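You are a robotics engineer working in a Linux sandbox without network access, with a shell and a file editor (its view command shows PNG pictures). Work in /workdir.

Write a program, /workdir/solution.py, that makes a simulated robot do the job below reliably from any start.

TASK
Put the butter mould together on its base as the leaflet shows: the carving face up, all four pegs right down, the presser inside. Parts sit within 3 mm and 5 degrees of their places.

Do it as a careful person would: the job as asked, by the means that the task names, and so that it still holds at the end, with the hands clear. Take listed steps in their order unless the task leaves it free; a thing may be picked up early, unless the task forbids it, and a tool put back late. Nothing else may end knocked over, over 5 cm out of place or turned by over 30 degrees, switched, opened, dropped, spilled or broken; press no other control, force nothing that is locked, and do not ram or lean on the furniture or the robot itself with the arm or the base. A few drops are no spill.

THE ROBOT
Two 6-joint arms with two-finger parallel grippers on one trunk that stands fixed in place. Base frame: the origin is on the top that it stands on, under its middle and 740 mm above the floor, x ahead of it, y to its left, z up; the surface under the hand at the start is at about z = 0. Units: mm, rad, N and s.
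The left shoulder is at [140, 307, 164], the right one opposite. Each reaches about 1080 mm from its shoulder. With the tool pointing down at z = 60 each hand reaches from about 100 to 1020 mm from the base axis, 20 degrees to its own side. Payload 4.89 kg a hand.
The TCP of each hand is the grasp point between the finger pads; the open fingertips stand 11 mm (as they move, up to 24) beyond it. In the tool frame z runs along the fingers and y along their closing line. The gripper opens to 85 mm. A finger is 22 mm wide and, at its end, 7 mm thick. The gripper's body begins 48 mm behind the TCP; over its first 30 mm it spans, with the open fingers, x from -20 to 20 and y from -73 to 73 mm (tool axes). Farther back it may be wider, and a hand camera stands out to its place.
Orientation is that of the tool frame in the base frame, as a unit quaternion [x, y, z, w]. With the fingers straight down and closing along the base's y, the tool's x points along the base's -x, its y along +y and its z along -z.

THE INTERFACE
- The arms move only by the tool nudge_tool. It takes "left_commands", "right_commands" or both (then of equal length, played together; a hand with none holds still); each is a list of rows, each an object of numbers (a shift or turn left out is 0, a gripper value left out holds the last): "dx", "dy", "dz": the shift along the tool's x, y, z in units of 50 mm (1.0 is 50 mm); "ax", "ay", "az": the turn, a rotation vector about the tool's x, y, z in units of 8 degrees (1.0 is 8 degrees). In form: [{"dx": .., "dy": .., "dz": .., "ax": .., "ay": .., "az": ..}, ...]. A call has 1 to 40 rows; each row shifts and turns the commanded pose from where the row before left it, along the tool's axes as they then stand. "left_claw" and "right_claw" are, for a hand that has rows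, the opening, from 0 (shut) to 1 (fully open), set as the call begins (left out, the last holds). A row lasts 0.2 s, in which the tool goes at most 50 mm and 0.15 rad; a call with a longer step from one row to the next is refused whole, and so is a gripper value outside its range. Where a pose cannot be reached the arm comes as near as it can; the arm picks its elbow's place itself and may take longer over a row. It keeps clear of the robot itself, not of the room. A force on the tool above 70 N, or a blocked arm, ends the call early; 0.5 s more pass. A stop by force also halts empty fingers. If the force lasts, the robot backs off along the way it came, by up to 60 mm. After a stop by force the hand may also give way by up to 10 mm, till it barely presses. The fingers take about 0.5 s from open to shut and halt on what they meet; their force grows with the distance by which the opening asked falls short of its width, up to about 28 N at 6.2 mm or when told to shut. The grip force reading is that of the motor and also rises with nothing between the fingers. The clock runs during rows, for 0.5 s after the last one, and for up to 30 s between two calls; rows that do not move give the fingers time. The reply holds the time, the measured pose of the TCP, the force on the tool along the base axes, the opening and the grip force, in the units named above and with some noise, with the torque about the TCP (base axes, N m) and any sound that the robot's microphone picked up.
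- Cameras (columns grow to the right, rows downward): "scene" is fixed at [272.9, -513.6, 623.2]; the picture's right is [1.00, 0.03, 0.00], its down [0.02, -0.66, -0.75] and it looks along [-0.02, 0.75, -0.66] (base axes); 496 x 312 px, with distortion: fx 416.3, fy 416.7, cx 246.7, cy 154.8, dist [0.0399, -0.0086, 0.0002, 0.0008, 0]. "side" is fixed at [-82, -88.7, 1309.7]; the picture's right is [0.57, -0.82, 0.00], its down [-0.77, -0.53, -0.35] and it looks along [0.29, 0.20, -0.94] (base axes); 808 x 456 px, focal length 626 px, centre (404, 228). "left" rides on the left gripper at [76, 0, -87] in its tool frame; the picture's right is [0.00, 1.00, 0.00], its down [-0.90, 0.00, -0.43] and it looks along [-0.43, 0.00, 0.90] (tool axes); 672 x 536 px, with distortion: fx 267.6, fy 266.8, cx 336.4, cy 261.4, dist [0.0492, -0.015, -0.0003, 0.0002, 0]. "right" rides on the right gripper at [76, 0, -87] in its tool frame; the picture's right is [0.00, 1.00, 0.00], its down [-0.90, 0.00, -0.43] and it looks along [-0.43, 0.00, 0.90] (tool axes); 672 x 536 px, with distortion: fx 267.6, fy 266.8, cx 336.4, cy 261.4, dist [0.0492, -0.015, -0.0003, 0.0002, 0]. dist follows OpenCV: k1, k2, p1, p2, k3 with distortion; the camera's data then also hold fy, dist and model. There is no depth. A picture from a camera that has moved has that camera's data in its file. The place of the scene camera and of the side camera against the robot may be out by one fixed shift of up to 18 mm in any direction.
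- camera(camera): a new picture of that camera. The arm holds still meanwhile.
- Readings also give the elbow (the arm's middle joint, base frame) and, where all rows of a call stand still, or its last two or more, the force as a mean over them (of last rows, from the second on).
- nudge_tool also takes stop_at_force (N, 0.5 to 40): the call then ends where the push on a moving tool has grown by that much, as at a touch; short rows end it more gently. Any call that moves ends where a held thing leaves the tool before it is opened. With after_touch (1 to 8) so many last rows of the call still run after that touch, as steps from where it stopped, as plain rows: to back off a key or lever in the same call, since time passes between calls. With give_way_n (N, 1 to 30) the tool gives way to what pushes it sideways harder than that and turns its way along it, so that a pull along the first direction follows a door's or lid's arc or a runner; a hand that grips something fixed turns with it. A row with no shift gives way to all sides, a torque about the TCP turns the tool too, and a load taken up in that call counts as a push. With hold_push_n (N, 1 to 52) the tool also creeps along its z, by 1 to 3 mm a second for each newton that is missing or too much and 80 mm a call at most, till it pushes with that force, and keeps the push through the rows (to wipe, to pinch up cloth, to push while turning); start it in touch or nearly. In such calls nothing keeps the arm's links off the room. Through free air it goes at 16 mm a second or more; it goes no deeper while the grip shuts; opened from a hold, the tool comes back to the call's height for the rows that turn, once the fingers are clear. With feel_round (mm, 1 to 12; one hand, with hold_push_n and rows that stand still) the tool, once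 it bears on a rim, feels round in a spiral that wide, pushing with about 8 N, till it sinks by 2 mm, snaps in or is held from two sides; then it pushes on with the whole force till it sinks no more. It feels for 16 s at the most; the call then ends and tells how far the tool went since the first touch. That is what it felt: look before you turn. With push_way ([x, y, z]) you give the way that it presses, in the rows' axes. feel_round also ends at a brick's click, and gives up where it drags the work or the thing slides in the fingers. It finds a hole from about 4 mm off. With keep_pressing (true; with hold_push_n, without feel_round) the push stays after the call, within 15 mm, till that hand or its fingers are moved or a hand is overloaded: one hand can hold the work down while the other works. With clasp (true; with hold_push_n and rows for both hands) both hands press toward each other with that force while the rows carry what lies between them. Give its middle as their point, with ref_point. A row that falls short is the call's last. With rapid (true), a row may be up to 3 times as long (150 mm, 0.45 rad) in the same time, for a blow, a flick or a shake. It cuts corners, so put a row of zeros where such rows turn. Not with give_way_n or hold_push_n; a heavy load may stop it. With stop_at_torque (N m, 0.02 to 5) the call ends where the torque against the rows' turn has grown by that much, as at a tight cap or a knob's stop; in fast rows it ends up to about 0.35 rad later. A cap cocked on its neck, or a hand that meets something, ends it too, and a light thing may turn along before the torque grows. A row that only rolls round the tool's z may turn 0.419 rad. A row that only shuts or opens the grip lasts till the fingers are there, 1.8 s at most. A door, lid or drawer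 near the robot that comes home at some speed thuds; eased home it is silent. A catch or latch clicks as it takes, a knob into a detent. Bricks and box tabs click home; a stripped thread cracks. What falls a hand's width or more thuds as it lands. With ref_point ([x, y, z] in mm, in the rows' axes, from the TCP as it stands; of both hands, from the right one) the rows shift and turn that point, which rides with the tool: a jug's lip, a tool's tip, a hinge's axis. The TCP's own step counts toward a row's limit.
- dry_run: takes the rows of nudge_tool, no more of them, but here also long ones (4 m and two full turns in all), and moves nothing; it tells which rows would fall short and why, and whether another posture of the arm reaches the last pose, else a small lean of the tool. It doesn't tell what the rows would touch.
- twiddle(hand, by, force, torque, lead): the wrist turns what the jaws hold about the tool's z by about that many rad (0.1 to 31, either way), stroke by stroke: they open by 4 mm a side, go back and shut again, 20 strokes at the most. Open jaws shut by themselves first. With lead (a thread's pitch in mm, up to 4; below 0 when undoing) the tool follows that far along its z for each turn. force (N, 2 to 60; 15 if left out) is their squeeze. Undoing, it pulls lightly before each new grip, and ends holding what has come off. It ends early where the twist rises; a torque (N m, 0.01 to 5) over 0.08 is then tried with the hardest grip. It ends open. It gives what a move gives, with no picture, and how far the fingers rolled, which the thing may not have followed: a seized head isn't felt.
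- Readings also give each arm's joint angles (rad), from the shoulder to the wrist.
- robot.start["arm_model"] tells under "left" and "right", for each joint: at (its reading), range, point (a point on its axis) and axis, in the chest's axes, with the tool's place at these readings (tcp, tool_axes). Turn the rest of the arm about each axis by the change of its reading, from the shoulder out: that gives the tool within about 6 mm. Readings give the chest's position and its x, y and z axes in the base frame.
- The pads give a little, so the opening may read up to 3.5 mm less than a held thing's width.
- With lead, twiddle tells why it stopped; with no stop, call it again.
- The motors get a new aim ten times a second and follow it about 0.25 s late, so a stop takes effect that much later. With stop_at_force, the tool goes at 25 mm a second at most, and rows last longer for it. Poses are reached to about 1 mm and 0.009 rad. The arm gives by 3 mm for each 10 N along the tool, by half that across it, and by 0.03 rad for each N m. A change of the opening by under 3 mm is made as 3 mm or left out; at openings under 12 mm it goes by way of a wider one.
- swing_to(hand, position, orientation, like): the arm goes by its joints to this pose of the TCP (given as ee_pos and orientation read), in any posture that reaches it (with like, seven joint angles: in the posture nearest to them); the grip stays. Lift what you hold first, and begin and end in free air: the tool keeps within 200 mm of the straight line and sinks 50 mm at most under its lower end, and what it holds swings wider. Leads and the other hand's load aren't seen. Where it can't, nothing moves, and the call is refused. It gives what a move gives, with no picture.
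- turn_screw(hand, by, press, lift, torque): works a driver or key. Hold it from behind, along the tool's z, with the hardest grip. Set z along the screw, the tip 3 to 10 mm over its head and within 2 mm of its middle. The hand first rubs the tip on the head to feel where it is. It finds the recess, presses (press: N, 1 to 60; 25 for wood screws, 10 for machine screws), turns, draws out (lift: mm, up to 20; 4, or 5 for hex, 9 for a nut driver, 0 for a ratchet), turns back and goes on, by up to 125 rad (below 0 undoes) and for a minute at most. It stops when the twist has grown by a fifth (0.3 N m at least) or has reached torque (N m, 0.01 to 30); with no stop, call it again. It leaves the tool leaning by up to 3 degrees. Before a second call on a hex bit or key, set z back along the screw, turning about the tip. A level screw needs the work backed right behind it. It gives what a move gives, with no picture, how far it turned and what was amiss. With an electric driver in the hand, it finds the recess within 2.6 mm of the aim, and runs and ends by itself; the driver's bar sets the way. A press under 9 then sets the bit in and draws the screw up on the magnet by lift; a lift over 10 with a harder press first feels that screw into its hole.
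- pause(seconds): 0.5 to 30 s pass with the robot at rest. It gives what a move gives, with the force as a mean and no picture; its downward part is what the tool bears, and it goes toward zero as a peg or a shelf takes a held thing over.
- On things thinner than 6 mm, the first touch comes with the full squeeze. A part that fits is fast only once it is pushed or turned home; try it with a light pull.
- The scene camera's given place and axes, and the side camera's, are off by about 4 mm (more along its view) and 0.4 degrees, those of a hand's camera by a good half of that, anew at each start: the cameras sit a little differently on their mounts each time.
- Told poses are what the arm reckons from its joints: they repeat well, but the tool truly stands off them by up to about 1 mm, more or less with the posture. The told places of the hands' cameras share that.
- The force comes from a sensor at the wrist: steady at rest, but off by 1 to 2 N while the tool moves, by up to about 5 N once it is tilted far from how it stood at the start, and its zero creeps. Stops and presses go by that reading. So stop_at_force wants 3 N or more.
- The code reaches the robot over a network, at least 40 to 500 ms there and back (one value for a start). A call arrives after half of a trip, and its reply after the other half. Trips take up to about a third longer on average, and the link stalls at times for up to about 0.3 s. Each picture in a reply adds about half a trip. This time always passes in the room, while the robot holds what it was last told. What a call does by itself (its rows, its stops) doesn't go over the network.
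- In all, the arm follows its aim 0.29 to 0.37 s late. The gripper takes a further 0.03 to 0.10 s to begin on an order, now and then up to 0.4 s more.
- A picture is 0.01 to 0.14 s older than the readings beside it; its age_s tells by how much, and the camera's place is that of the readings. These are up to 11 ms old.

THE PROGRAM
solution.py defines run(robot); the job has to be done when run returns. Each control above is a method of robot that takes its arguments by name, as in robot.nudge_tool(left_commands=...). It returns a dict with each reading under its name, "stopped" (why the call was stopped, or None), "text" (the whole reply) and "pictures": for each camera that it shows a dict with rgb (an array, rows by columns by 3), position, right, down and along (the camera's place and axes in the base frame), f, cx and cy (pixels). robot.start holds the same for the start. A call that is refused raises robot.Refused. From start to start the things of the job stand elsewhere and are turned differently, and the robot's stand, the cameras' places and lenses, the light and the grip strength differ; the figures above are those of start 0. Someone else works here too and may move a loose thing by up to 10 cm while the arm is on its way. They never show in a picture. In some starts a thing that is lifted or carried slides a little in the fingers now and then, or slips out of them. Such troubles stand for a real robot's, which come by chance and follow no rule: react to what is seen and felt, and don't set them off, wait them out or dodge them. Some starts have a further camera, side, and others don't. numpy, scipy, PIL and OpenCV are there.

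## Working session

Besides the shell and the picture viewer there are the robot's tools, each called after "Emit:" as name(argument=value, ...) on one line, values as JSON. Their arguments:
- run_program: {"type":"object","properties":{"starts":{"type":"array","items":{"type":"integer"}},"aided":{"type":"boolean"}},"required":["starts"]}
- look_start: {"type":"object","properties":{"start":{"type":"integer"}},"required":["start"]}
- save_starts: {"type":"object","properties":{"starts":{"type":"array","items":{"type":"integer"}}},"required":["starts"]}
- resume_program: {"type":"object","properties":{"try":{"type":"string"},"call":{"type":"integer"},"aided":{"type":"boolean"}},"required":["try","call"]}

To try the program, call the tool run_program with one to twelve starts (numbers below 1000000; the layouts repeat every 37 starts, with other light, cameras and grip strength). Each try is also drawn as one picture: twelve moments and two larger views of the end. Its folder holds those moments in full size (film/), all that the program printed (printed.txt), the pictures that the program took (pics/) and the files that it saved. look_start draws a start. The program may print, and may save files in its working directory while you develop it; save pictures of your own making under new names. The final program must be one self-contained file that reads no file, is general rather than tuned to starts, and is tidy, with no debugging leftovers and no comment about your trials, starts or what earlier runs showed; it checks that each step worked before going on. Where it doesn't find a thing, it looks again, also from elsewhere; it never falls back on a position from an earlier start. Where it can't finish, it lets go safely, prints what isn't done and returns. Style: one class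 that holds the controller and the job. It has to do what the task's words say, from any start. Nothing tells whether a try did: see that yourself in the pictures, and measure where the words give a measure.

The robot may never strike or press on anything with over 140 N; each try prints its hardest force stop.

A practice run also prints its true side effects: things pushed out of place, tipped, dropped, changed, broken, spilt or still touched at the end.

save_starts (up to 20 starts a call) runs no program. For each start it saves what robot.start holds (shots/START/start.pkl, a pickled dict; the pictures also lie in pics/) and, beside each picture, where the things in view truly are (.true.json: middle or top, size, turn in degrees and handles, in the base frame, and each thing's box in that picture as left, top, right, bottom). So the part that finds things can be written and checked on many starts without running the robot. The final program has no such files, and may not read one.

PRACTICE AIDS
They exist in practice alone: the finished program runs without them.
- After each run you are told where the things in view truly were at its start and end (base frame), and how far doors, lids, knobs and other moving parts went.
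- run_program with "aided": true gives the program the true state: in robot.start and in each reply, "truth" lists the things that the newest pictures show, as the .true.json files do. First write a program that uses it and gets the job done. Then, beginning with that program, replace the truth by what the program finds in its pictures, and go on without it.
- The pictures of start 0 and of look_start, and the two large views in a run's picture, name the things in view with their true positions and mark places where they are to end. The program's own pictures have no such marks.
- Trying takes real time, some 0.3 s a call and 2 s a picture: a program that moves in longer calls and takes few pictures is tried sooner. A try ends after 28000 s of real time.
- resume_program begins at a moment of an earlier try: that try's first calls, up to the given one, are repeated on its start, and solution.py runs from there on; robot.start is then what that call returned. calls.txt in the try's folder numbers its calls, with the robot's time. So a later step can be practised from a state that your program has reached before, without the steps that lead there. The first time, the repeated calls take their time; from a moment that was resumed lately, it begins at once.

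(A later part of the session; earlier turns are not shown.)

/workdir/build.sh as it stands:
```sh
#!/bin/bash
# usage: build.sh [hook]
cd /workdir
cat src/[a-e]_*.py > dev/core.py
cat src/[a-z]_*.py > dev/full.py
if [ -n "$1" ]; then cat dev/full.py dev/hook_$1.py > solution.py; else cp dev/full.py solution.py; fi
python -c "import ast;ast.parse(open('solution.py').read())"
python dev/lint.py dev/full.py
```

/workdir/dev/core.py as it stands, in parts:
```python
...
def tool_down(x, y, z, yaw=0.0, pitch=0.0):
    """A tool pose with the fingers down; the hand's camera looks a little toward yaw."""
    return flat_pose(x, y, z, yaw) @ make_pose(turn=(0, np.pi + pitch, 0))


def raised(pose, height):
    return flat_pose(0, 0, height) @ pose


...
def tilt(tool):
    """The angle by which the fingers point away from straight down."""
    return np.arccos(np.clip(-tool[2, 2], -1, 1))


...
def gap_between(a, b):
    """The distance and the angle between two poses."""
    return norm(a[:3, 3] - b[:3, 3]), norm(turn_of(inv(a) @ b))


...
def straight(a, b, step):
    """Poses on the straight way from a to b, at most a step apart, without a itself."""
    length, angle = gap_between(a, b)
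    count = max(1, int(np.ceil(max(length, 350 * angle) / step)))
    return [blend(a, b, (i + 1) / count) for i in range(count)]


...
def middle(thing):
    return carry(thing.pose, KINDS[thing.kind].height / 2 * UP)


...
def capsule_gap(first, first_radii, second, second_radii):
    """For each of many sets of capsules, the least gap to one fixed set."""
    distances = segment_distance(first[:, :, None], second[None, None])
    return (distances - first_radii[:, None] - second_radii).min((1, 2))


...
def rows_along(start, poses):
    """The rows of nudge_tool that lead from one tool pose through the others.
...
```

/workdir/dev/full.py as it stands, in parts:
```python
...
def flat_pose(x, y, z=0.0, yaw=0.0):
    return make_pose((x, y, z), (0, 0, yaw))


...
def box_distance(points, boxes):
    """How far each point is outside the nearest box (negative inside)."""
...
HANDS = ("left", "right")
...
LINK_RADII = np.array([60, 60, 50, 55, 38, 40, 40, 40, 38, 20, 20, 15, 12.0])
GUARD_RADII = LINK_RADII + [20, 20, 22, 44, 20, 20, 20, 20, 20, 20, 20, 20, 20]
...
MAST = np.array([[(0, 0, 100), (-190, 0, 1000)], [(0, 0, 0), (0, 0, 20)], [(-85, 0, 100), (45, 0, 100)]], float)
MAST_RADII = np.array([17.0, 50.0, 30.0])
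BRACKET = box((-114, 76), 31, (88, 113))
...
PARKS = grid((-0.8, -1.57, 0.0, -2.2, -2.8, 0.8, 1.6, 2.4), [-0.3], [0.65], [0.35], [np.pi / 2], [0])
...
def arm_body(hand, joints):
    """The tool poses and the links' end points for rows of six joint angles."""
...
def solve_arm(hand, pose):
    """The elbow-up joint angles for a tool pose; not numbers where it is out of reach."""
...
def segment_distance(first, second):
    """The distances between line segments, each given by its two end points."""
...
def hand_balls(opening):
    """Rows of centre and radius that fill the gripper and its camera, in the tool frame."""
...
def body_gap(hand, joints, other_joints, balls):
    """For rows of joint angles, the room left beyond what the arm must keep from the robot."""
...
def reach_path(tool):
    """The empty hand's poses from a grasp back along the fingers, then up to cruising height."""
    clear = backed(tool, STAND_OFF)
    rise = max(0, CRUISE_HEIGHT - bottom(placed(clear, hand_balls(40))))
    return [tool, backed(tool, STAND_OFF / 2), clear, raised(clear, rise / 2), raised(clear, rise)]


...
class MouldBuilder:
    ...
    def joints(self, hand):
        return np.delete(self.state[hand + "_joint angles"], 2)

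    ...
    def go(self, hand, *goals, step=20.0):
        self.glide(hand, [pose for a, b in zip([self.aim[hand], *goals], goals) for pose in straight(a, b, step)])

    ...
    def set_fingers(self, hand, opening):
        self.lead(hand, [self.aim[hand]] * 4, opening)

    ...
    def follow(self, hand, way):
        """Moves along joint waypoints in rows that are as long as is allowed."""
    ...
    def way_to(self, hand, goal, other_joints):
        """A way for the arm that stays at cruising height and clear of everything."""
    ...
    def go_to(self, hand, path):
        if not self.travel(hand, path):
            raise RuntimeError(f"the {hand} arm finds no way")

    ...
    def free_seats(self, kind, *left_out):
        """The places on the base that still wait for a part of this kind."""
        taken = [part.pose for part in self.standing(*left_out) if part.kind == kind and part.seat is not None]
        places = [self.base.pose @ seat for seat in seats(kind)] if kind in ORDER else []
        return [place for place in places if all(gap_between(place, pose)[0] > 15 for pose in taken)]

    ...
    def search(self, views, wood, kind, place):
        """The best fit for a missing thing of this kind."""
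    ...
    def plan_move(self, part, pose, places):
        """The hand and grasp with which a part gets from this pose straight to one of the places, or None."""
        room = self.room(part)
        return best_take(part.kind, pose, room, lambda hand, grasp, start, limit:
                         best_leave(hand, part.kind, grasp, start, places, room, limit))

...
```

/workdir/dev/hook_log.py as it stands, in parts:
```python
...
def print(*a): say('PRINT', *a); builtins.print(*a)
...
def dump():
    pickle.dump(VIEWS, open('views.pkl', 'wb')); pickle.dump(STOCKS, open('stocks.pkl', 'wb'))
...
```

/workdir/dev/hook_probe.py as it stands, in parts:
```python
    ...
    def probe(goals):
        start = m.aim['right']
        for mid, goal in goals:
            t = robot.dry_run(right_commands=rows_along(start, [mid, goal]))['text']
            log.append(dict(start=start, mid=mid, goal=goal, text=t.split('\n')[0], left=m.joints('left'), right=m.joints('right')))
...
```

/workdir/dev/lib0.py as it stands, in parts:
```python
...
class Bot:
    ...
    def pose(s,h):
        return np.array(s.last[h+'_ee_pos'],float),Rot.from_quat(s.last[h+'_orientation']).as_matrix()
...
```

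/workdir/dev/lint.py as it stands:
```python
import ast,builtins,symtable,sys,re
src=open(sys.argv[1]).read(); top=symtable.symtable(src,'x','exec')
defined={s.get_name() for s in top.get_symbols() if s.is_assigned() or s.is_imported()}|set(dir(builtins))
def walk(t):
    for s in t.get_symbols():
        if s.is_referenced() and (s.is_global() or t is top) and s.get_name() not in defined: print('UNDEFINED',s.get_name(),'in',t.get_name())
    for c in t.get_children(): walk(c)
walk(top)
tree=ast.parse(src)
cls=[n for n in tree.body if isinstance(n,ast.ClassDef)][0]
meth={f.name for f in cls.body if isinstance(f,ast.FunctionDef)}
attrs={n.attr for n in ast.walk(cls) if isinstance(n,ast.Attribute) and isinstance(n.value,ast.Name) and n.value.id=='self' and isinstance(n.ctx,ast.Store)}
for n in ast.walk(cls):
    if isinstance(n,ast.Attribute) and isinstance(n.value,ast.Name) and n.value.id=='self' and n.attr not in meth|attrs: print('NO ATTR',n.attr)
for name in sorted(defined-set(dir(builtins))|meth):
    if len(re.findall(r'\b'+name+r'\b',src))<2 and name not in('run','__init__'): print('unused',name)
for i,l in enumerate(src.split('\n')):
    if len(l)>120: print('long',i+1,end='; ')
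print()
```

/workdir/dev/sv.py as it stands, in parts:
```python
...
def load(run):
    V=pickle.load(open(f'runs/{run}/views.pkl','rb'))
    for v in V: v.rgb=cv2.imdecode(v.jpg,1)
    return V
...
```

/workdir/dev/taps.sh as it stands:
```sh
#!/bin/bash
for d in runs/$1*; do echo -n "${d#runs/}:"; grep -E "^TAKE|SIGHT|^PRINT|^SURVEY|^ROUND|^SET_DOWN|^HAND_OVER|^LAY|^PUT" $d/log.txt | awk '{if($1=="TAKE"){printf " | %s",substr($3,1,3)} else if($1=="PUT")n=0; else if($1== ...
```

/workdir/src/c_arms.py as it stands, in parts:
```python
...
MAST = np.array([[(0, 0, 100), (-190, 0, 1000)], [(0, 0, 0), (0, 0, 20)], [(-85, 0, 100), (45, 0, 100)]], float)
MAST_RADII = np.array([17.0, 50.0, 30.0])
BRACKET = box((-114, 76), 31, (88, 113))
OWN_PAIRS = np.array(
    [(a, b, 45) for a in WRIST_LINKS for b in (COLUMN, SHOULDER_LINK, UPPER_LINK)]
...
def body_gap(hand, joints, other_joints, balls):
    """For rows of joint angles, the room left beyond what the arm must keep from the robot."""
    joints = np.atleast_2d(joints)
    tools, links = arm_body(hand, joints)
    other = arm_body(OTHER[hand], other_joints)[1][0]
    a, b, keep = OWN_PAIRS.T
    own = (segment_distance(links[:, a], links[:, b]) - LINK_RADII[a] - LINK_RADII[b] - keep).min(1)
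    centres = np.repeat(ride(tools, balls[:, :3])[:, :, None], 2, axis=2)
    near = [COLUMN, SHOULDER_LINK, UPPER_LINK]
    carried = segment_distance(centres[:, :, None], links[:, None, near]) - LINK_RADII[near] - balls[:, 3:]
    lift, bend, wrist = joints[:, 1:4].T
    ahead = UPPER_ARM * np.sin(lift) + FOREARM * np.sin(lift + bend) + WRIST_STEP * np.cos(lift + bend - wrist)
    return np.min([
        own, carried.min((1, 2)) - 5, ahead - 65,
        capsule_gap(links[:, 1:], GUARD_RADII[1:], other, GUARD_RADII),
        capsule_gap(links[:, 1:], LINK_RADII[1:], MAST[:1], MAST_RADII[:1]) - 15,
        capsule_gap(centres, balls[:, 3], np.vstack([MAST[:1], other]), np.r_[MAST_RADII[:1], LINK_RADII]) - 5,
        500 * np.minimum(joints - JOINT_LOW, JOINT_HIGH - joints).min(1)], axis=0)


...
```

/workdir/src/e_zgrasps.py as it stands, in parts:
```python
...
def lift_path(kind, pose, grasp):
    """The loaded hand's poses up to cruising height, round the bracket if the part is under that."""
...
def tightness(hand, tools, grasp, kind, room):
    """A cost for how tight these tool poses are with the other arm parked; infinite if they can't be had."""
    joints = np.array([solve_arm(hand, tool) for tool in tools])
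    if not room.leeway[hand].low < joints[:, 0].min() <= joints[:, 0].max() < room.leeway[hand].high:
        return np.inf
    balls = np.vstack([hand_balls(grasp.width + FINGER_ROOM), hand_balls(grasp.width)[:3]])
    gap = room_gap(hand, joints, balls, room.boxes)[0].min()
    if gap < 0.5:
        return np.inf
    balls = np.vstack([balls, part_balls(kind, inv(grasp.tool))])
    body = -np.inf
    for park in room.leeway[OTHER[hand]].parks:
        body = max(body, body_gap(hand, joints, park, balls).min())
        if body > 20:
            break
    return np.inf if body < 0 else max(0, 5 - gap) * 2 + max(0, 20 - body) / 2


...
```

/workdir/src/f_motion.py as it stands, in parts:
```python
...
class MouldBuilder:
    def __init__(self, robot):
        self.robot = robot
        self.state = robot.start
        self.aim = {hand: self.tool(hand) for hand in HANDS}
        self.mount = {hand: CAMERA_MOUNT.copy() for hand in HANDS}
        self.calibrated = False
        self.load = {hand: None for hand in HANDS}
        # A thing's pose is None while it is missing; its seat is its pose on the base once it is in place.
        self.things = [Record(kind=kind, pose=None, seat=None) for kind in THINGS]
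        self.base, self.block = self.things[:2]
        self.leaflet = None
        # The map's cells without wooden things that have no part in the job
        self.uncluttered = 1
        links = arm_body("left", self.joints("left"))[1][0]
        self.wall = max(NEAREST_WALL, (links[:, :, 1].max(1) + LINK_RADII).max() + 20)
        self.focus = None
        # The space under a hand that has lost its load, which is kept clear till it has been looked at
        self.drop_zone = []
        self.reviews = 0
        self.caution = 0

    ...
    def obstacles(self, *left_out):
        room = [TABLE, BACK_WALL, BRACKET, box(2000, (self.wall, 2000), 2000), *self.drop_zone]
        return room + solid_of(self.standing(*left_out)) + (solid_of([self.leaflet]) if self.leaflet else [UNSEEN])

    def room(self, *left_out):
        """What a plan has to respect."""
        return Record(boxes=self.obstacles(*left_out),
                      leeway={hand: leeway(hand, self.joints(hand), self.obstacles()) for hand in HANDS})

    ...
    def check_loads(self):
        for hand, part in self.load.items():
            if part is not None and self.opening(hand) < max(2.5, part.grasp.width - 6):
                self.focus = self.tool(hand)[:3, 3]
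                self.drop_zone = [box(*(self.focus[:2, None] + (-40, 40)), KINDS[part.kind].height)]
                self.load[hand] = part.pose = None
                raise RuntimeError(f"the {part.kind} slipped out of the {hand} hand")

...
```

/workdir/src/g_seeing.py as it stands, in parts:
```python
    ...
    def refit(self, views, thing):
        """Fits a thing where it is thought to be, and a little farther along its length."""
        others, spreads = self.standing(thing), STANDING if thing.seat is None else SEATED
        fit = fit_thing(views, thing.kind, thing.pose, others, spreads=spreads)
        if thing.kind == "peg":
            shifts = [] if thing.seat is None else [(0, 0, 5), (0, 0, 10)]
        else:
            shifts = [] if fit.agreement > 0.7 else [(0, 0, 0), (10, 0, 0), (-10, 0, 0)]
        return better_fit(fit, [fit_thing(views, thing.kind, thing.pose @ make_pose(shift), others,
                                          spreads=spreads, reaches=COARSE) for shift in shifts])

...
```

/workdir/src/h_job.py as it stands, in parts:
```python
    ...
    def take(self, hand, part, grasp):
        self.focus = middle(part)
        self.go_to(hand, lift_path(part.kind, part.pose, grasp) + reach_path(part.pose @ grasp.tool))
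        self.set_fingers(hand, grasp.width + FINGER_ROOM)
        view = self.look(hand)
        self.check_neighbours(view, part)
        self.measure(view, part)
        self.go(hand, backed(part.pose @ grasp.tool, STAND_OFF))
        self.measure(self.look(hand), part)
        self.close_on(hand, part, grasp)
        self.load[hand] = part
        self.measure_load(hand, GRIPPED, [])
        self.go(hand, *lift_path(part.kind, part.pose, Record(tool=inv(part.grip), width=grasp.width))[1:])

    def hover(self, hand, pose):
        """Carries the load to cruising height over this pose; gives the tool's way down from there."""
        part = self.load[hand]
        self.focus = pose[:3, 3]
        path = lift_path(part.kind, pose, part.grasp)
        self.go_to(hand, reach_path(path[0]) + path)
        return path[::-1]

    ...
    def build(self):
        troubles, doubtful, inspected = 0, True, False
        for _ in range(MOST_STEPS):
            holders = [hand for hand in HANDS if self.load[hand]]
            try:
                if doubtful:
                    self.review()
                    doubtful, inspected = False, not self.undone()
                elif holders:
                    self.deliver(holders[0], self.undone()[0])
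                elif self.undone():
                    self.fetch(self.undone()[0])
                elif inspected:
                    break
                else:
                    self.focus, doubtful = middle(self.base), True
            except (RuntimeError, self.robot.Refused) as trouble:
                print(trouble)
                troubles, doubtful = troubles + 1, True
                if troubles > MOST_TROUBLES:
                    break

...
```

```bash
cd /workdir && cat > dev/t58.py <<'E'
import sys; sys.path[:0]=['.','dev']
from full import *
import pickle
np.set_printoptions(suppress=True,precision=2,linewidth=200)
S=pickle.load(open('runs/041_start131/stocks.pkl','rb')); V=pickle.load(open('runs/041_start131/views.pkl','rb'))
s=S[1]; m=MouldBuilder.__new__(MouldBuilder); m.things=s.things; m.leaflet=s.leaflet; m.load={h:None for h in HANDS}; m.wall=899; m.drop_zone=[]
m.base=m.things[0]
m.joints=lambda h: V[11].joints[h]
part=[t for t in s.things if t.kind=='plate'][0]
p=m.plan_move(part,part.pose,m.free_seats('plate')); print(p.hand)
T=reach_path(part.pose@p.grasp.tool)[-1]; print(T)
names='column shoulder upper elbow fore w1 w2 w3 h0 cam h2 h3 h4'.split()
for pos in (T[:3,3],(209.1,432.7,164.2),(218,438,152.5)):
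    U=T.copy(); U[:3,3]=pos; J=solve_arm('right',U); print(pos,J,[round(float(body_gap('right',J,q,hand_balls(85))[0])) for q in PARKS])
    L=arm_body('right',J)[1][0]; O=arm_body('left',PARKS[2])[1][0]
    D=segment_distance(L[:,None],O[None])-LINK_RADII[:,None]-LINK_RADII
    for k in np.argsort(D.ravel())[:5]: print('   ',names[k//13],names[k%13],D.ravel()[k].round(), (D+LINK_RADII[:,None]+LINK_RADII-GUARD_RADII[:,None]-GUARD_RADII).ravel()[k].round())
    print('   mast',(segment_distance(L[:,None],MAST[None])-LINK_RADII[:,None]-MAST_RADII).T.round())
    print('   bracket',[(box_distance(np.linspace(*l,20),[BRACKET]).min()-r).round() for l,r in zip(L,LINK_RADII)])
E
python dev/t58.py; cat dev/hook_probe.py | head -60
```

```text
right
[[  0.95  -0.3    0.   200.94]
 [ -0.3   -0.95  -0.   445.43]
 [  0.     0.    -1.   142.72]
 [  0.     0.     0.     1.  ]]
[200.94 445.43 142.72] [ 1.26  1.09  0.43  1.51  1.57 -1.58] [-50, -123, 4, -123, -55, 4, 4, 4]
    h2 column 48.0 8.0
    h3 shoulder 49.0 9.0
    h2 shoulder 51.0 11.0
    h0 column 52.0 12.0
    h3 column 52.0 12.0
   mast [[347. 302.  31.  19. 174. 362. 350. 447. 443. 476. 405. 404. 417.]
 [314. 298. 209. 240. 299. 445. 437. 466. 443. 476. 401. 391. 397.]
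 [330. 287. 159. 178. 229. 399. 391. 437. 421. 447. 380. 375. 387.]]
   bracket [np.float64(329.0), np.float64(284.0), np.float64(163.0), np.float64(194.0), np.float64(231.0), np.float64(390.0), np.float64(383.0), np.float64(426.0), np.float64(410.0), np.float64(433.0), np.float64(369.0), np.float64(364.0), np.float64(377.0)]
(209.1, 432.7, 164.2) [ 1.24  1.03  0.48  1.51  1.57 -1.59] [-49, -120, 13, -128, -45, 13, 13, 13]
    h3 shoulder 59.0 19.0
    h3 column 63.0 23.0
    h4 shoulder 64.0 24.0
    h2 column 64.0 24.0
    h0 column 65.0 25.0
   mast [[347. 300.  40.  28. 182. 358. 346. 442. 438. 473. 399. 398. 411.]
 [314. 296. 222. 260. 319. 454. 447. 470. 445. 480. 403. 391. 396.]
 [330. 285. 175. 199. 249. 406. 398. 437. 418. 446. 377. 370. 380.]]
   bracket [np.float64(329.0), np.float64(282.0), np.float64(177.0), np.float64(214.0), np.float64(251.0), np.float64(397.0), np.float64(390.0), np.float64(426.0), np.float64(407.0), np.float64(432.0), np.float64(365.0), np.float64(358.0), np.float64(369.0)]
(218, 438, 152.5) [ 1.23  1.06  0.44  1.51  1.57 -1.6 ] [-43, -124, 14, -131, -43, 14, 14, 14]
    h3 shoulder 66.0 26.0
    h2 column 68.0 28.0
    h2 shoulder 69.0 29.0
    h0 column 70.0 30.0
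    h3 column 70.0 30.0
   mast [[347. 298.  40.  29. 183. 366. 354. 449. 445. 481. 407. 406. 418.]
 [314. 295. 214. 249. 310. 452. 444. 471. 448. 483. 406. 395. 401.]
 [330. 283. 165. 186. 240. 405. 397. 440. 423. 451. 381. 375. 387.]]
   bracket [np.float64(329.0), np.float64(281.0), np.float64(168.0), np.float64(202.0), np.float64(241.0), np.float64(395.0), np.float64(388.0), np.float64(428.0), np.float64(411.0), np.float64(437.0), np.float64(369.0), np.float64(364.0), np.float64(376.0)]

import pickle
def run(robot):
    m = MouldBuilder(robot); m.wall = 850; rnd = np.random.default_rng(1); log = []
    for h in HANDS: m.go(h, raised(m.aim[h], 100), step=40)
    m.set_fingers('right', 25); m.set_fingers('left', 25)
    m.go_to('right', [tool_down(300, -100, 200, 0)])
    def probe(goals):
        start = m.aim['right']
        for mid, goal in goals:
            t = robot.dry_run(right_commands=rows_along(start, [mid, goal]))['text']
            log.append(dict(start=start, mid=mid, goal=goal, text=t.split('\n')[0], left=m.joints('left'), right=m.joints('right')))
    for park in PARKS[:4]:
        m.follow('left', m.way_to('left', park, m.joints('right')))
        goals = []
        for i in range(70):
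            z, yaw, pitch = rnd.choice([30, 60, 150, 220]), rnd.uniform(-1.2, 2.9), rnd.choice([0, 0, 0, 0.4, -0.4, 0.7, -0.7])
            goals.append((tool_down(rnd.uniform(200, 450), 0, z, yaw, pitch), tool_down(rnd.uniform(50, 330), 420, z, yaw, pitch)))
        probe(goals)
    m.follow('left', m.way_to('left', PARKS[0], m.joints('right')))
    m.go_to('right', [tool_down(300, -250, 300, 0)])
    for yaw in (90, -90):
        held = tool_down(330, 60, 200, np.radians(yaw), np.radians(45 * np.sign(yaw)))
        if held[1, 2] > 0: held = tool_down(330, 60, 200, np.radians(yaw), -np.radians(45 * np.sign(yaw)))
        if not m.travel('left', [held]): print('no', yaw); continue
        goals = []
        for i in range(70):
            lean = make_pose(turn=(rnd.uniform(0.3, 1.0), 0, 0))
            R = lean @ tool_down(0, 0, 0, rnd.choice([0, np.pi / 2, np.pi, -np.pi / 2]))
            g = flat_pose(*(held @ make_pose((rnd.uniform(-40, 40), 0, rnd.uniform(-10, 50))))[:3, 3]) @ R
            goals.append((backed(g, 200), backed(g, -30)))
        probe(goals)
    pickle.dump(log, open('probe.pkl', 'wb'))
```

```bash
cd /workdir && cat > dev/hook_probe2.py <<'E'

import pickle
def run(robot):
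    m = MouldBuilder(robot); m.wall = 850; rnd = np.random.default_rng(1); log = []
    for h in HANDS: m.go(h, raised(m.aim[h], 100), step=40)
    m.set_fingers('right', 25); m.set_fingers('left', 25)
    m.follow('left', m.way_to('left', PARKS[2], m.joints('right')))
    m.go_to('right', [tool_down(300, 0, 200, np.pi / 2)])
    start = m.aim['right']
    n = 0
    while n < 150:
        z, yaw, pitch = rnd.choice([30, 60, 150, 220, 330]), rnd.uniform(0.2, 2.9), rnd.choice([0, 0, 0, 0.4, -0.4, 0.7, -0.7])
        y = rnd.uniform(-100, 500)
        mid, goal = tool_down(330, y, z, yaw, pitch), tool_down(-200, y, z, yaw, pitch)
        J = np.array([solve_arm('right', p) for p in straight(mid, goal, 10)])
        L = arm_body('right', J)[1]
        mast = capsule_gap(L[:, 1:8], LINK_RADII[1:8], MAST[:1], MAST_RADII[:1])
        oth = capsule_gap(L[:, 1:], GUARD_RADII[1:], arm_body('left', m.joints('left'))[1][0], GUARD_RADII)
        k = np.argmax(mast < 5)
        if k == 0 or np.isnan(J[:k + 1]).any() or oth[:k].min() < 0: continue
        n += 1
        t = robot.dry_run(right_commands=rows_along(start, [mid, goal]))['text']
        log.append(dict(start=start, mid=mid, goal=goal, text=t.split('\n')[0], left=m.joints('left'), right=m.joints('right')))
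    pickle.dump(log, open('probe.pkl', 'wb'))
E
./build.sh probe2
```

```text
(no output)
```

Emit:
run_program(starts=[131], aided=true)

```text
start 131: the program ran to its end; ended at 33 s after 156 calls; force stops 0; side effects: none; picture: runs/042_start131/film.png
truly, at the start (base frame, mm): mould base middle [293.0, 198.0, 13.0], turned 90.0 degrees; carved plate middle [200.0, 445.0, 7.0], turned -18.0 degrees; end board middle [258.0, -111.0, 28.0], turned 101.0 degrees; side board middle [440.0, 291.0, 28.0], turned -87.0 degrees; end board middle [136.0, 212.0, 28.0], turned -22.0 degrees; side board middle [428.0, 471.0, 28.0], turned 10.0 degrees; corner peg middle [446.0, 67.0, 49.0], turned -77.0 degrees; corner peg middle [457.0, 19.0, 49.0], turned -77.0 degrees; corner peg middle [469.0, -30.0, 49.0], turned -77.0 degrees; corner peg middle [481.0, -78.0, 49.0], turned -77.0 degrees; butter presser middle [125.0, -205.0, 42.0], turned 6.0 degrees; leaflet middle [644.0, 155.0, 133.0], turned -86.0 degrees; buttermilk basin middle [650.0, -310.0, 43.0], turned -90.0 degrees; peg block middle [463.0, -6.0, 18.0], turned -77.0 degrees; butter paddle middle [530.0, 624.0, 7.0], turned 93.0 degrees
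truly, at the end (base frame, mm): mould base middle [293.0, 198.0, 13.0], turned 90.0 degrees; carved plate middle [200.0, 445.0, 7.0], turned -18.0 degrees; end board middle [258.0, -111.0, 28.0], turned 101.0 degrees; side board middle [440.0, 291.0, 28.0], turned -87.0 degrees; end board middle [136.0, 212.0, 28.0], turned -22.0 degrees; side board middle [428.0, 471.0, 28.0], turned 10.0 degrees; corner peg middle [446.0, 67.0, 49.0], turned -77.0 degrees; corner peg middle [457.0, 19.0, 49.0], turned -77.0 degrees; corner peg middle [469.0, -30.0, 49.0], turned -77.0 degrees; corner peg middle [481.0, -78.0, 49.0], turned -77.0 degrees; butter presser middle [125.0, -205.0, 42.0], turned 6.0 degrees; peg block middle [463.0, -6.0, 18.0], turned -77.0 degrees; leaflet middle [644.0, 155.0, 133.0], turned -86.0 degrees
```

```bash
cd /workdir && python - <<'E'
import pickle,re,collections
L=pickle.load(open('runs/042_start131/probe.pkl','rb'))
for l in L[:4]: print(l['text'][:500])
print(collections.Counter(re.sub(r'-?[\d.]+','N',l['text'])[:140] for l in L).most_common(5))
E
grep -l "probe.pkl" dev/t*.py | head -3
```

```text
right hand would fall short: row 2 (row 2: the arm would meet the robot's body; short by 286.0 mm and 0.0 rad; no clear posture reaches the last pose from here; it does with the tool turned by [0.227, -0.087, 0.105] rad about the base axes)
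right hand would fall short: row 2 (row 2: the arm would meet the robot's body; short by 245.0 mm and 0.0 rad; another posture of the arm reaches the last pose)
right hand would fall short: row 2 (row 2: the arm would meet the robot's body; short by 151.0 mm and 0.0 rad; no clear posture reaches the last pose from here; it does with the tool turned by [0.175, -0.192, 0.0] rad about the base axes)
right hand would fall short: row 2 (row 2: the arm would meet the robot's body; short by 277.0 mm and 0.0 rad; no clear posture reaches the last pose from here; it does with the tool turned by [0.192, 0.175, 0.0] rad about the base axes)
[("right hand would fall short: row N (row N: the arm would meet the robot's body; short by N mm and N rad; no clear posture reaches the last p", 104), ("right hand would fall short: row N (row N: the arm would meet the robot's body; short by N mm and N rad; another posture of the arm reaches ", 45), ("right hand would fall short: row N, N (row N: the arm would meet the robot's body; short by N mm and N rad; no clear posture reaches the las", 1)]
dev/t23.py
dev/t24.py
```

```bash
cd /workdir && cat > dev/t59.py <<'E'
import sys; sys.path[:0]=['.','dev']
from full import *
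import pickle,re,collections
np.set_printoptions(suppress=True,precision=0,linewidth=200)
L=pickle.load(open('runs/042_start131/probe.pkl','rb'))
names='column shoulder upper elbow fore w1 w2 w3 h0 cam h2 h3 h4'.split()
R=collections.defaultdict(list)
for l in L:
    m=re.search(r"short: row 2 \(row 2: the arm would meet the robot's body; short by ([\d.]+)",l['text'])
    if not m: continue
    T=flat_pose(float(m[1]),0)@l['goal']; J=solve_arm('right',T); A=arm_body('right',J)[1][0]
    D=segment_distance(A,MAST[0][None])-LINK_RADII-MAST_RADII[0]
    oth=capsule_gap(A[None,1:],GUARD_RADII[1:],arm_body('left',l['left'])[1][0],GUARD_RADII)[0]
    br=min(box_distance(np.linspace(*a,20),[BRACKET]).min()-r for a,r in zip(A,LINK_RADII))
    k=np.argmin(D-(GUARD_RADII-LINK_RADII)*0.6)
    # height of the closest point
    P=np.linspace(*A[k],50); dd=segment_distance(np.stack([P,P],1),MAST[0][None]); 
    R[names[k]].append((round(D[k]),round(P[dd.argmin(),2]),round(oth),round(br),round(float(body_gap('right',J,l['left'],hand_balls(25))[0]))))
for k,v in R.items(): print(k,len(v),sorted(v)[::max(1,len(v)//28)], max(v))
E
python dev/t59.py
```

```text
w2 46 [(-12, 551, 154, 211, -27), (-12, 565, 27, 200, -27), (-12, 572, 12, 205, -27), (-12, 572, 17, 201, -27), (-12, 572, 23, 201, -27), (-12, 572, 46, 200, -27), (-11, 499, 54, 209, -26), (-11, 528, 17, 223, -26), (-11, 542, 65, 206, -26), (-11, 572, 5, 202, -26), (-10, 491, -1, 221, -25), (-10, 555, 87, 200, -25), (-9, 457, 47, 90, -24), (-8, 392, 20, 23, -23), (-8, 414, 8, 145, -23), (-7, 362, 33, 44, -22), (-7, 383, 102, 20, -22), (-7, 392, 9, 46, -22), (-7, 392, 25, 24, -22), (-7, 420, 115, 106, -22), (-6, 371, 184, 31, -21), (-6, 375, 101, 21, -21), (-6, 497, 26, 221, -21), (-5, 302, 19, 25, -20), (-5, 313, 31, 43, -20), (-5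, 353, 5, 53, -20), (-5, 392, 20, 80, -20), (-5, 392, 21, 76, -20), (-5, 462, 13, 119, -20), (-4, 240, 29, -12, -19), (-4, 251, 9, -10, -19), (-4, 266, 62, -26, -19), (-4, 272, 31, -5, -19), (-4, 302, 27, 22, -19), (-4, 307, 35, -18, -19), (-3, 224, 10, 12, -18), (-3, 257, 32, 2, -18), (-3, 302, 11, 25, -18), (-3, 344, 123, 65, -18), (-2, 177, 25, 5, -17), (-2, 219, 5, 12, -17), (-2, 272, 11, 12, -17), (-2, 272, 12, -5, -17), (-2, 392, 10, 90, -17), (3, 222, 27, -15, -12), (28, 204, 63, -17, -14)] (28, 204, 63, -17, -14)
h2 38 [(-16, 376, 73, 201, -31), (-13, 266, 46, 93, -28), (-13, 385, 47, 200, -28), (-8, 390, 174, 200, -23), (-7, 390, 44, 200, -22), (-6, 120, 107, -13, -21), (-6, 266, 54, 97, -21), (-5, 120, 66, -13, -20), (-5, 205, 117, 20, -20), (-4, 385, 54, 200, -19), (-3, 115, 161, -18, -18), (-3, 120, 113, -13, -18), (-3, 275, 116, 90, -18), (-3, 385, 62, 200, -18), (-2, 280, 125, 90, -17), (-1, 120, 159, -13, -16), (0, 120, 105, -13, -15), (1, 196, 21, 40, -14), (2, 120, 93, -13, -13), (5, 120, 151, -13, -10), (6, 90, 167, -22, -9), (7, 90, 117, -22, -8), (7, 90, 142, -22, -8), (9, 90, 149, -22, -6), (10, 90, 47, -22, -5), (10, 106, 106, -25, -13), (11, 85, 154, -14, -4), (11, 90, 72, -17, -4), (11, 90, 151, -25, -4), (11, 90, 168, -23, -4), (12, 120, 144, -13, -3), (13, 90, 153, -22, -2), (16, 85, 71, -19, 1), (17, 85, 56, -21, 2), (17, 90, 126, -32, 2), (23, 120, 74, -13, 8), (31, 85, 162, -17, 16), (32, 85, 103, -17, 17)] (32, 85, 103, -17, 17)
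cam 21 [(-15, 428, 38, 202, -30), (-12, 428, 14, 208, -27), (-11, 243, 26, 110, -26), (-10, 389, 91, 200, -25), (-10, 451, 39, 200, -25), (-9, 158, 71, -8, -24), (-7, 158, 47, 19, -22), (-7, 248, 51, 42, -22), (-6, 318, 51, 92, -21), (-5, 248, 36, 21, -20), (-5, 428, 6, 208, -20), (-4, 128, 98, -36, -19), (-3, 128, 80, -8, -18), (-2, 128, 47, -5, -17), (-2, 128, 49, -5, -17), (-1, 158, 22, 2, -16), (-1, 158, 26, 4, -16), (1, 119, 81, -14, -14), (11, 128, 121, -36, -4), (17, 181, 64, -9, 2), (47, 156, 63, 7, 32)] (47, 156, 63, 7, 32)
w3 9 [(-6, 342, 74, 92, -21), (-6, 530, 97, 205, -21), (-5, 329, 76, 99, -20), (-5, 420, 35, 110, -20), (-2, 301, 143, -12, -17), (-2, 301, 148, -10, -17), (-2, 420, 166, 121, -17), (14, 139, 104, -43, -61), (19, 144, 104, -36, -54)] (19, 144, 104, -36, -54)
h0 9 [(-6, 305, 96, 90, -23), (-6, 413, 92, 208, -21), (-4, 305, 169, 90, -19), (18, 115, 115, -36, 0), (18, 115, 138, -32, -2), (20, 115, 159, -22, -1), (24, 145, 106, -13, 8), (26, 145, 109, -13, 11), (49, 108, 142, -14, 34)] (49, 108, 142, -14, 34)
h3 12 [(-23, 353, 46, 200, -38), (-20, 239, 71, 91, -35), (-18, 355, 72, 200, -33), (-17, 173, 138, 20, -32), (-16, 355, 52, 200, -31), (-15, 355, 51, 200, -30), (-15, 355, 130, 200, -30), (-14, 349, 185, 201, -29), (-13, 355, 77, 200, -28), (-10, 175, 75, 20, -25), (-10, 355, 116, 200, -25), (44, 49, 115, -8, 29)] (44, 49, 115, -8, 29)
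h4 13 [(-27, 326, 107, 201, -42), (-25, 146, 125, 21, -40), (-24, 216, 73, 91, -39), (-20, 326, 125, 201, -35), (-10, 215, 16, 90, -25), (-7, 215, 67, 90, -22), (-7, 215, 149, 90, -22), (-6, 145, 28, 20, -21), (0, 215, 91, 90, -15), (7, 326, 74, 201, -8), (8, 326, 106, 201, -7), (10, 216, 70, 91, -5), (10, 216, 84, 91, -5)] (10, 216, 84, 91, -5)
elbow 1 [(40, 288, 63, 104, 7)] (40, 288, 63, 104, 7)
```

```bash
cd /workdir && python - <<'E'
import sys; sys.path[:0]=['dev']; from ed import *
f='src/c_arms.py'
sub(f,"""MAST_RADII = np.array([17.0, 50.0, 30.0])
""","""MAST_RADII = np.array([17.0, 50.0, 30.0])
MAST_GAPS = np.array([15, 15, 25, 50, 15, 15, 15, 15, 15, 15, 15, 15, 15])
""")
sub(f,"capsule_gap(links[:, 1:], LINK_RADII[1:], MAST[:1], MAST_RADII[:1]) - 15,","capsule_gap(links, LINK_RADII + MAST_GAPS, MAST[:1], MAST_RADII[:1]),")
f='src/e_zgrasps.py'
sub(f,'''    """A cost for how tight these tool poses are with the other arm parked; infinite if they can't be had."""''',
'''    """A cost for how tight these tool poses are with the other arm parked, and for how near the first is
    to one at which the hand has failed; infinite if they can't be had."""''')
sub(f,"""    return np.inf if body < 0 else max(0, 5 - gap) * 2 + max(0, 20 - body) / 2
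""","""    failures = [gap_between(tools[0], tool) for tool in room.failures[hand]]
    risk = sum(12 * max(0, 1 - length / 150) * (1 - angle / 5) for length, angle in failures)
    return np.inf if body < 0 else max(0, 5 - gap) * 2 + max(0, 20 - body) / 2 + risk
""")
f='src/f_motion.py'
sub(f,"""        self.focus = None
        # The space""","""        # Where to look first if the present step fails, and the hand and tool pose that this step aims at
        self.focus = self.goal = None
        self.failures = {hand: [] for hand in HANDS}
        # The space""")
sub(f,"return Record(boxes=self.obstacles(*left_out),","return Record(boxes=self.obstacles(*left_out), failures=self.failures,")
sub(f,"self.load[hand] = part.pose = None","self.load[hand] = part.pose = self.goal = None")
f='src/h_job.py'
sub(f,"""        self.focus = middle(part)
        self.go_to(hand, lift_path(""","""        self.focus, self.goal = middle(part), (hand, part.pose @ grasp.tool)
        self.go_to(hand, lift_path(""")
sub(f,"""        self.focus = pose[:3, 3]
        path = lift_path(""","""        self.focus, self.goal = pose[:3, 3], (hand, pose @ part.grasp.tool)
        path = lift_path(""")
sub(f,"""        self.focus = pose[:3, 3]
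        waiting =""","""        self.focus, self.goal = pose[:3, 3], (taker, pose @ grasp.tool)
        waiting =""")
sub(f,"""            holders = [hand for hand in HANDS if self.load[hand]]
""","""            holders, self.goal = [hand for hand in HANDS if self.load[hand]], None
""")
sub(f,"""                troubles, doubtful = troubles + 1, True
""","""                if self.goal:
                    self.failures[self.goal[0]].append(self.goal[1])
                troubles, doubtful = troubles + 1, True
""")
E
./build.sh log; sed -i 's/m.drop_zone=\[\]/m.drop_zone=[]; m.failures={h:[] for h in HANDS}/' dev/t58.py; python dev/t58.py | head -1; bash dev/taps.sh 041 | cut -c1-330
```

```text
right
041_start126: SURVEY | pla -0.0 | end -2.0 | end 0.3 | sid 0.1 | sid -0.1 | peg 0.7 | peg 0.4 | peg 1.1 | peg 0.4 | pre 38.1 -0.3 ROUND [ The mould is put together.]
041_start127: SURVEY | pla [ the plate slipped out of the left hand] ROUND | pla 0.4 | end 0.2 | end -0.2 | sid 0.1 | sid 0.3 | peg -0.2 | peg 0.5 | peg 0.4 | peg -0.1 | pre 36.8 -0.7 ROUND [ The mould is put together.]
041_start128: SURVEY | pla -0.0 | end 0.4 | end -0.3 | sid -0.0 | sid 0.3 | peg -0.2 | peg 0.0 | peg 0.1 | peg 0.2 | pre 36.0 -1.1 ROUND [ The mould is put together.]
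041_start129: SURVEY | pla 0.1 | end 0.3 | end 0.4 | sid -0.1 | sid 0.8 | peg -0.4 | peg -0.4 | peg -0.5 | peg -0.5 | pre 37.6 -1.0 ROUND [ The mould is put together.]
041_start130: SURVEY | pla 0.3 | end 0.5 | end 0.3 | sid -0.2 | sid 0.7 | peg -0.2 | peg -0.1 | peg 0.5 | peg 0.6 | pre 36.5 -0.7 ROUND [ The mould is put together.]
041_start131: SURVEY | pla [ the right arm was stopped on its way] ROUND | pla [ the right arm was stopped on its way] ROUND | pla [ the right arm was stopped on its way] ROUND | pla [ the right arm was stopped on its way] ROUND | pla [ the right arm was stopped on its way] ROUND | pla [ the right arm was stopped on its way] ROU
041_start132: SURVEY | pla 0.5 | end 0.4 | end 0.5 | sid -0.1 | sid 0.4 | peg -0.4 | peg -0.5 | peg 0.4 [ the peg isn't seen to sit right] ROUND | peg -0.3 | pre 37.8 -0.5 ROUND [ The mould is put together.]
041_start133: SURVEY | pla 0.4 | end 0.2 | end 0.4 | sid -0.0 | sid 0.6 | peg -0.2 | peg 0.3 | peg 0.4 | peg -0.6 | pre 37.9 -0.6 ROUND [ The mould is put together.]
041_start134: SURVEY | pla 0.2 | end 0.2 | end 0.5 | sid 0.5 | sid 0.3 | peg 13.8 1.4 | peg 1.4 | peg -0.5 | peg -0.6 | pre 37.6 -0.3 ROUND [ The mould is put together.]
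041_start135: SURVEY | pla [ the plate slipped out of the left hand] ROUND | end 0.3 | end 0.2 | sid 0.1 | sid 0.3 | peg 0.5 | peg 0.1 | peg -0.5 | peg -0.7 | pre 37.3 0.4 ROUND [ The mould is put together.]
041_start136: SURVEY | pla 0.4 | end 0.1 | end 0.3 | sid -0.0 | sid -0.0 | peg 0.5 | peg 0.7 | peg -0.0 | peg 0.1 | pre 37.0 -4.5 ROUND [ The mould is put together.]
041_start137: SURVEY | pla 0.5 | end 0.6 | end 0.3 | sid 0.1 | sid 0.2 | peg -0.1 [ the peg isn't seen to sit right] ROUND | peg -0.4 | peg 0.1 | peg -0.0 | pre [ the presser slipped out of the left hand] ROUND | pre HAND_OVER 36.4 -0.7 ROUND [ The mould is put together.]
```

```bash
cd /workdir && cat >> dev/t58.py <<'E'
print('----')
for i in range(6):
    p=m.plan_move(part,part.pose,m.free_seats('plate')); T=part.pose@p.grasp.tool
    J=np.array([solve_arm(p.hand,t) for t in reach_path(T)]); L=arm_body(p.hand,J)[1]
    print(p.hand,T[:3,3],T[:3,0],round(np.degrees(tilt(T))),'elbow-mast',(segment_distance(L[:,3],MAST[0][None])-55-17).round())
    m.failures[p.hand].append(T)
E
python dev/t58.py | sed -n '/----/,$p'
```

```text
----
right [233.54 434.92  27.09] [-0.92  0.29  0.26] 15 elbow-mast [63. 65. 68. 68. 68.]
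right [219.25 439.48  27.07] [ 0.92 -0.29 -0.26] 15 elbow-mast [56. 59. 61. 61. 62.]
left [224.41 437.84  28.05] [-0.83  0.27  0.5 ] 30 elbow-mast [207. 197. 190. 161. 144.]
left [224.41 437.84  28.05] [ 0.83 -0.27 -0.5 ] 30 elbow-mast [207. 197. 190. 161. 144.]
right [233.54 434.92  27.09] [-0.92  0.29  0.26] 15 elbow-mast [63. 65. 68. 68. 68.]
right [219.25 439.48  27.07] [ 0.92 -0.29 -0.26] 15 elbow-mast [56. 59. 61. 61. 62.]
```

```bash
cd /workdir && python - <<'E'
import sys; sys.path[:0]=['dev']; from ed import *
sub('src/g_seeing.py',"shifts = [] if thing.seat is None else [(0, 0, 5), (0, 0, 10)]","shifts = [] if thing.seat is None or len(views) == 1 else [(0, 0, 5), (0, 0, 10)]")
E
./build.sh log; grep -A40 "^PUT" runs/041_start136/log.txt | grep "presser\|rows" | tail -14 | cut -c1-150
```

```text
  #276 t629.4 l rows35 {'stop_at': 5.0} pos [394.1 202.9 156.9] F [-0.1  0.  -1.3] w 31.6 g 24 
  #277 t631.5 l rows6 {'stop_at': 5.0} pos [396.1 202.5 151.5] F [ 0.1  0.3 -0.9] w 31.6 g 24 
    fit v80 presser a0.89 n104 at [396.17 202.96  68.06] step [ 0.37 -0.02 -0.05 -0.01 -0.25  0.03]
    SIGHT presser h 37.0 [-0.34 -0.25 36.67 -0.07 -0.33 -0.03]
  #279 t633.7 l rows2 {'stop_at': 5.0} pos [395.  202.4 152.2] F [ 0.   0.3 -1.4] w 31.6 g 24 
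  #280 t638.1 l rows17 {'stop_at': 5.0} pos [396.  202.7 114.3] F [-0.4  0.5  0. ] w 31.6 g 24 in row 17 (left hand): the force on the tool changed by
    fit v81 presser a0.43 n60 at [396.27 202.55  31.11] step [ 0.17  0.27  0.25  0.17 -0.04 -0.1 ]
    RIVAL presser a0.43->0.47 n83 [-0.17 -0.23 -4.64 -0.13  0.05  0.14]
    TRACE presser a0.47->0.47 n83 [ 0.  0.  0.  0. -0. -0.]
    SIGHT presser h -4.5 [-0.9  -0.03 -4.6   0.01  0.13  0.03]
  #282 t642.9 l rows4 {'left_cl': 0.46} pos [396.  202.8 114.3] F [-0.1  0.1 -0.2] w 39.2 g 0 
  #283 t645.1 l rows6  pos [395.5 202.9 150.1] F [ 0.   0.2 -0.8] w 39.2 g 0 
    fit v82 presser a0.77 n103 at [395.89 201.34  32.39] step [-1.11  1.24  1.13  1.16 -0.16  0.14]
    SEAT presser [1.79 1.87 1.17] True
```

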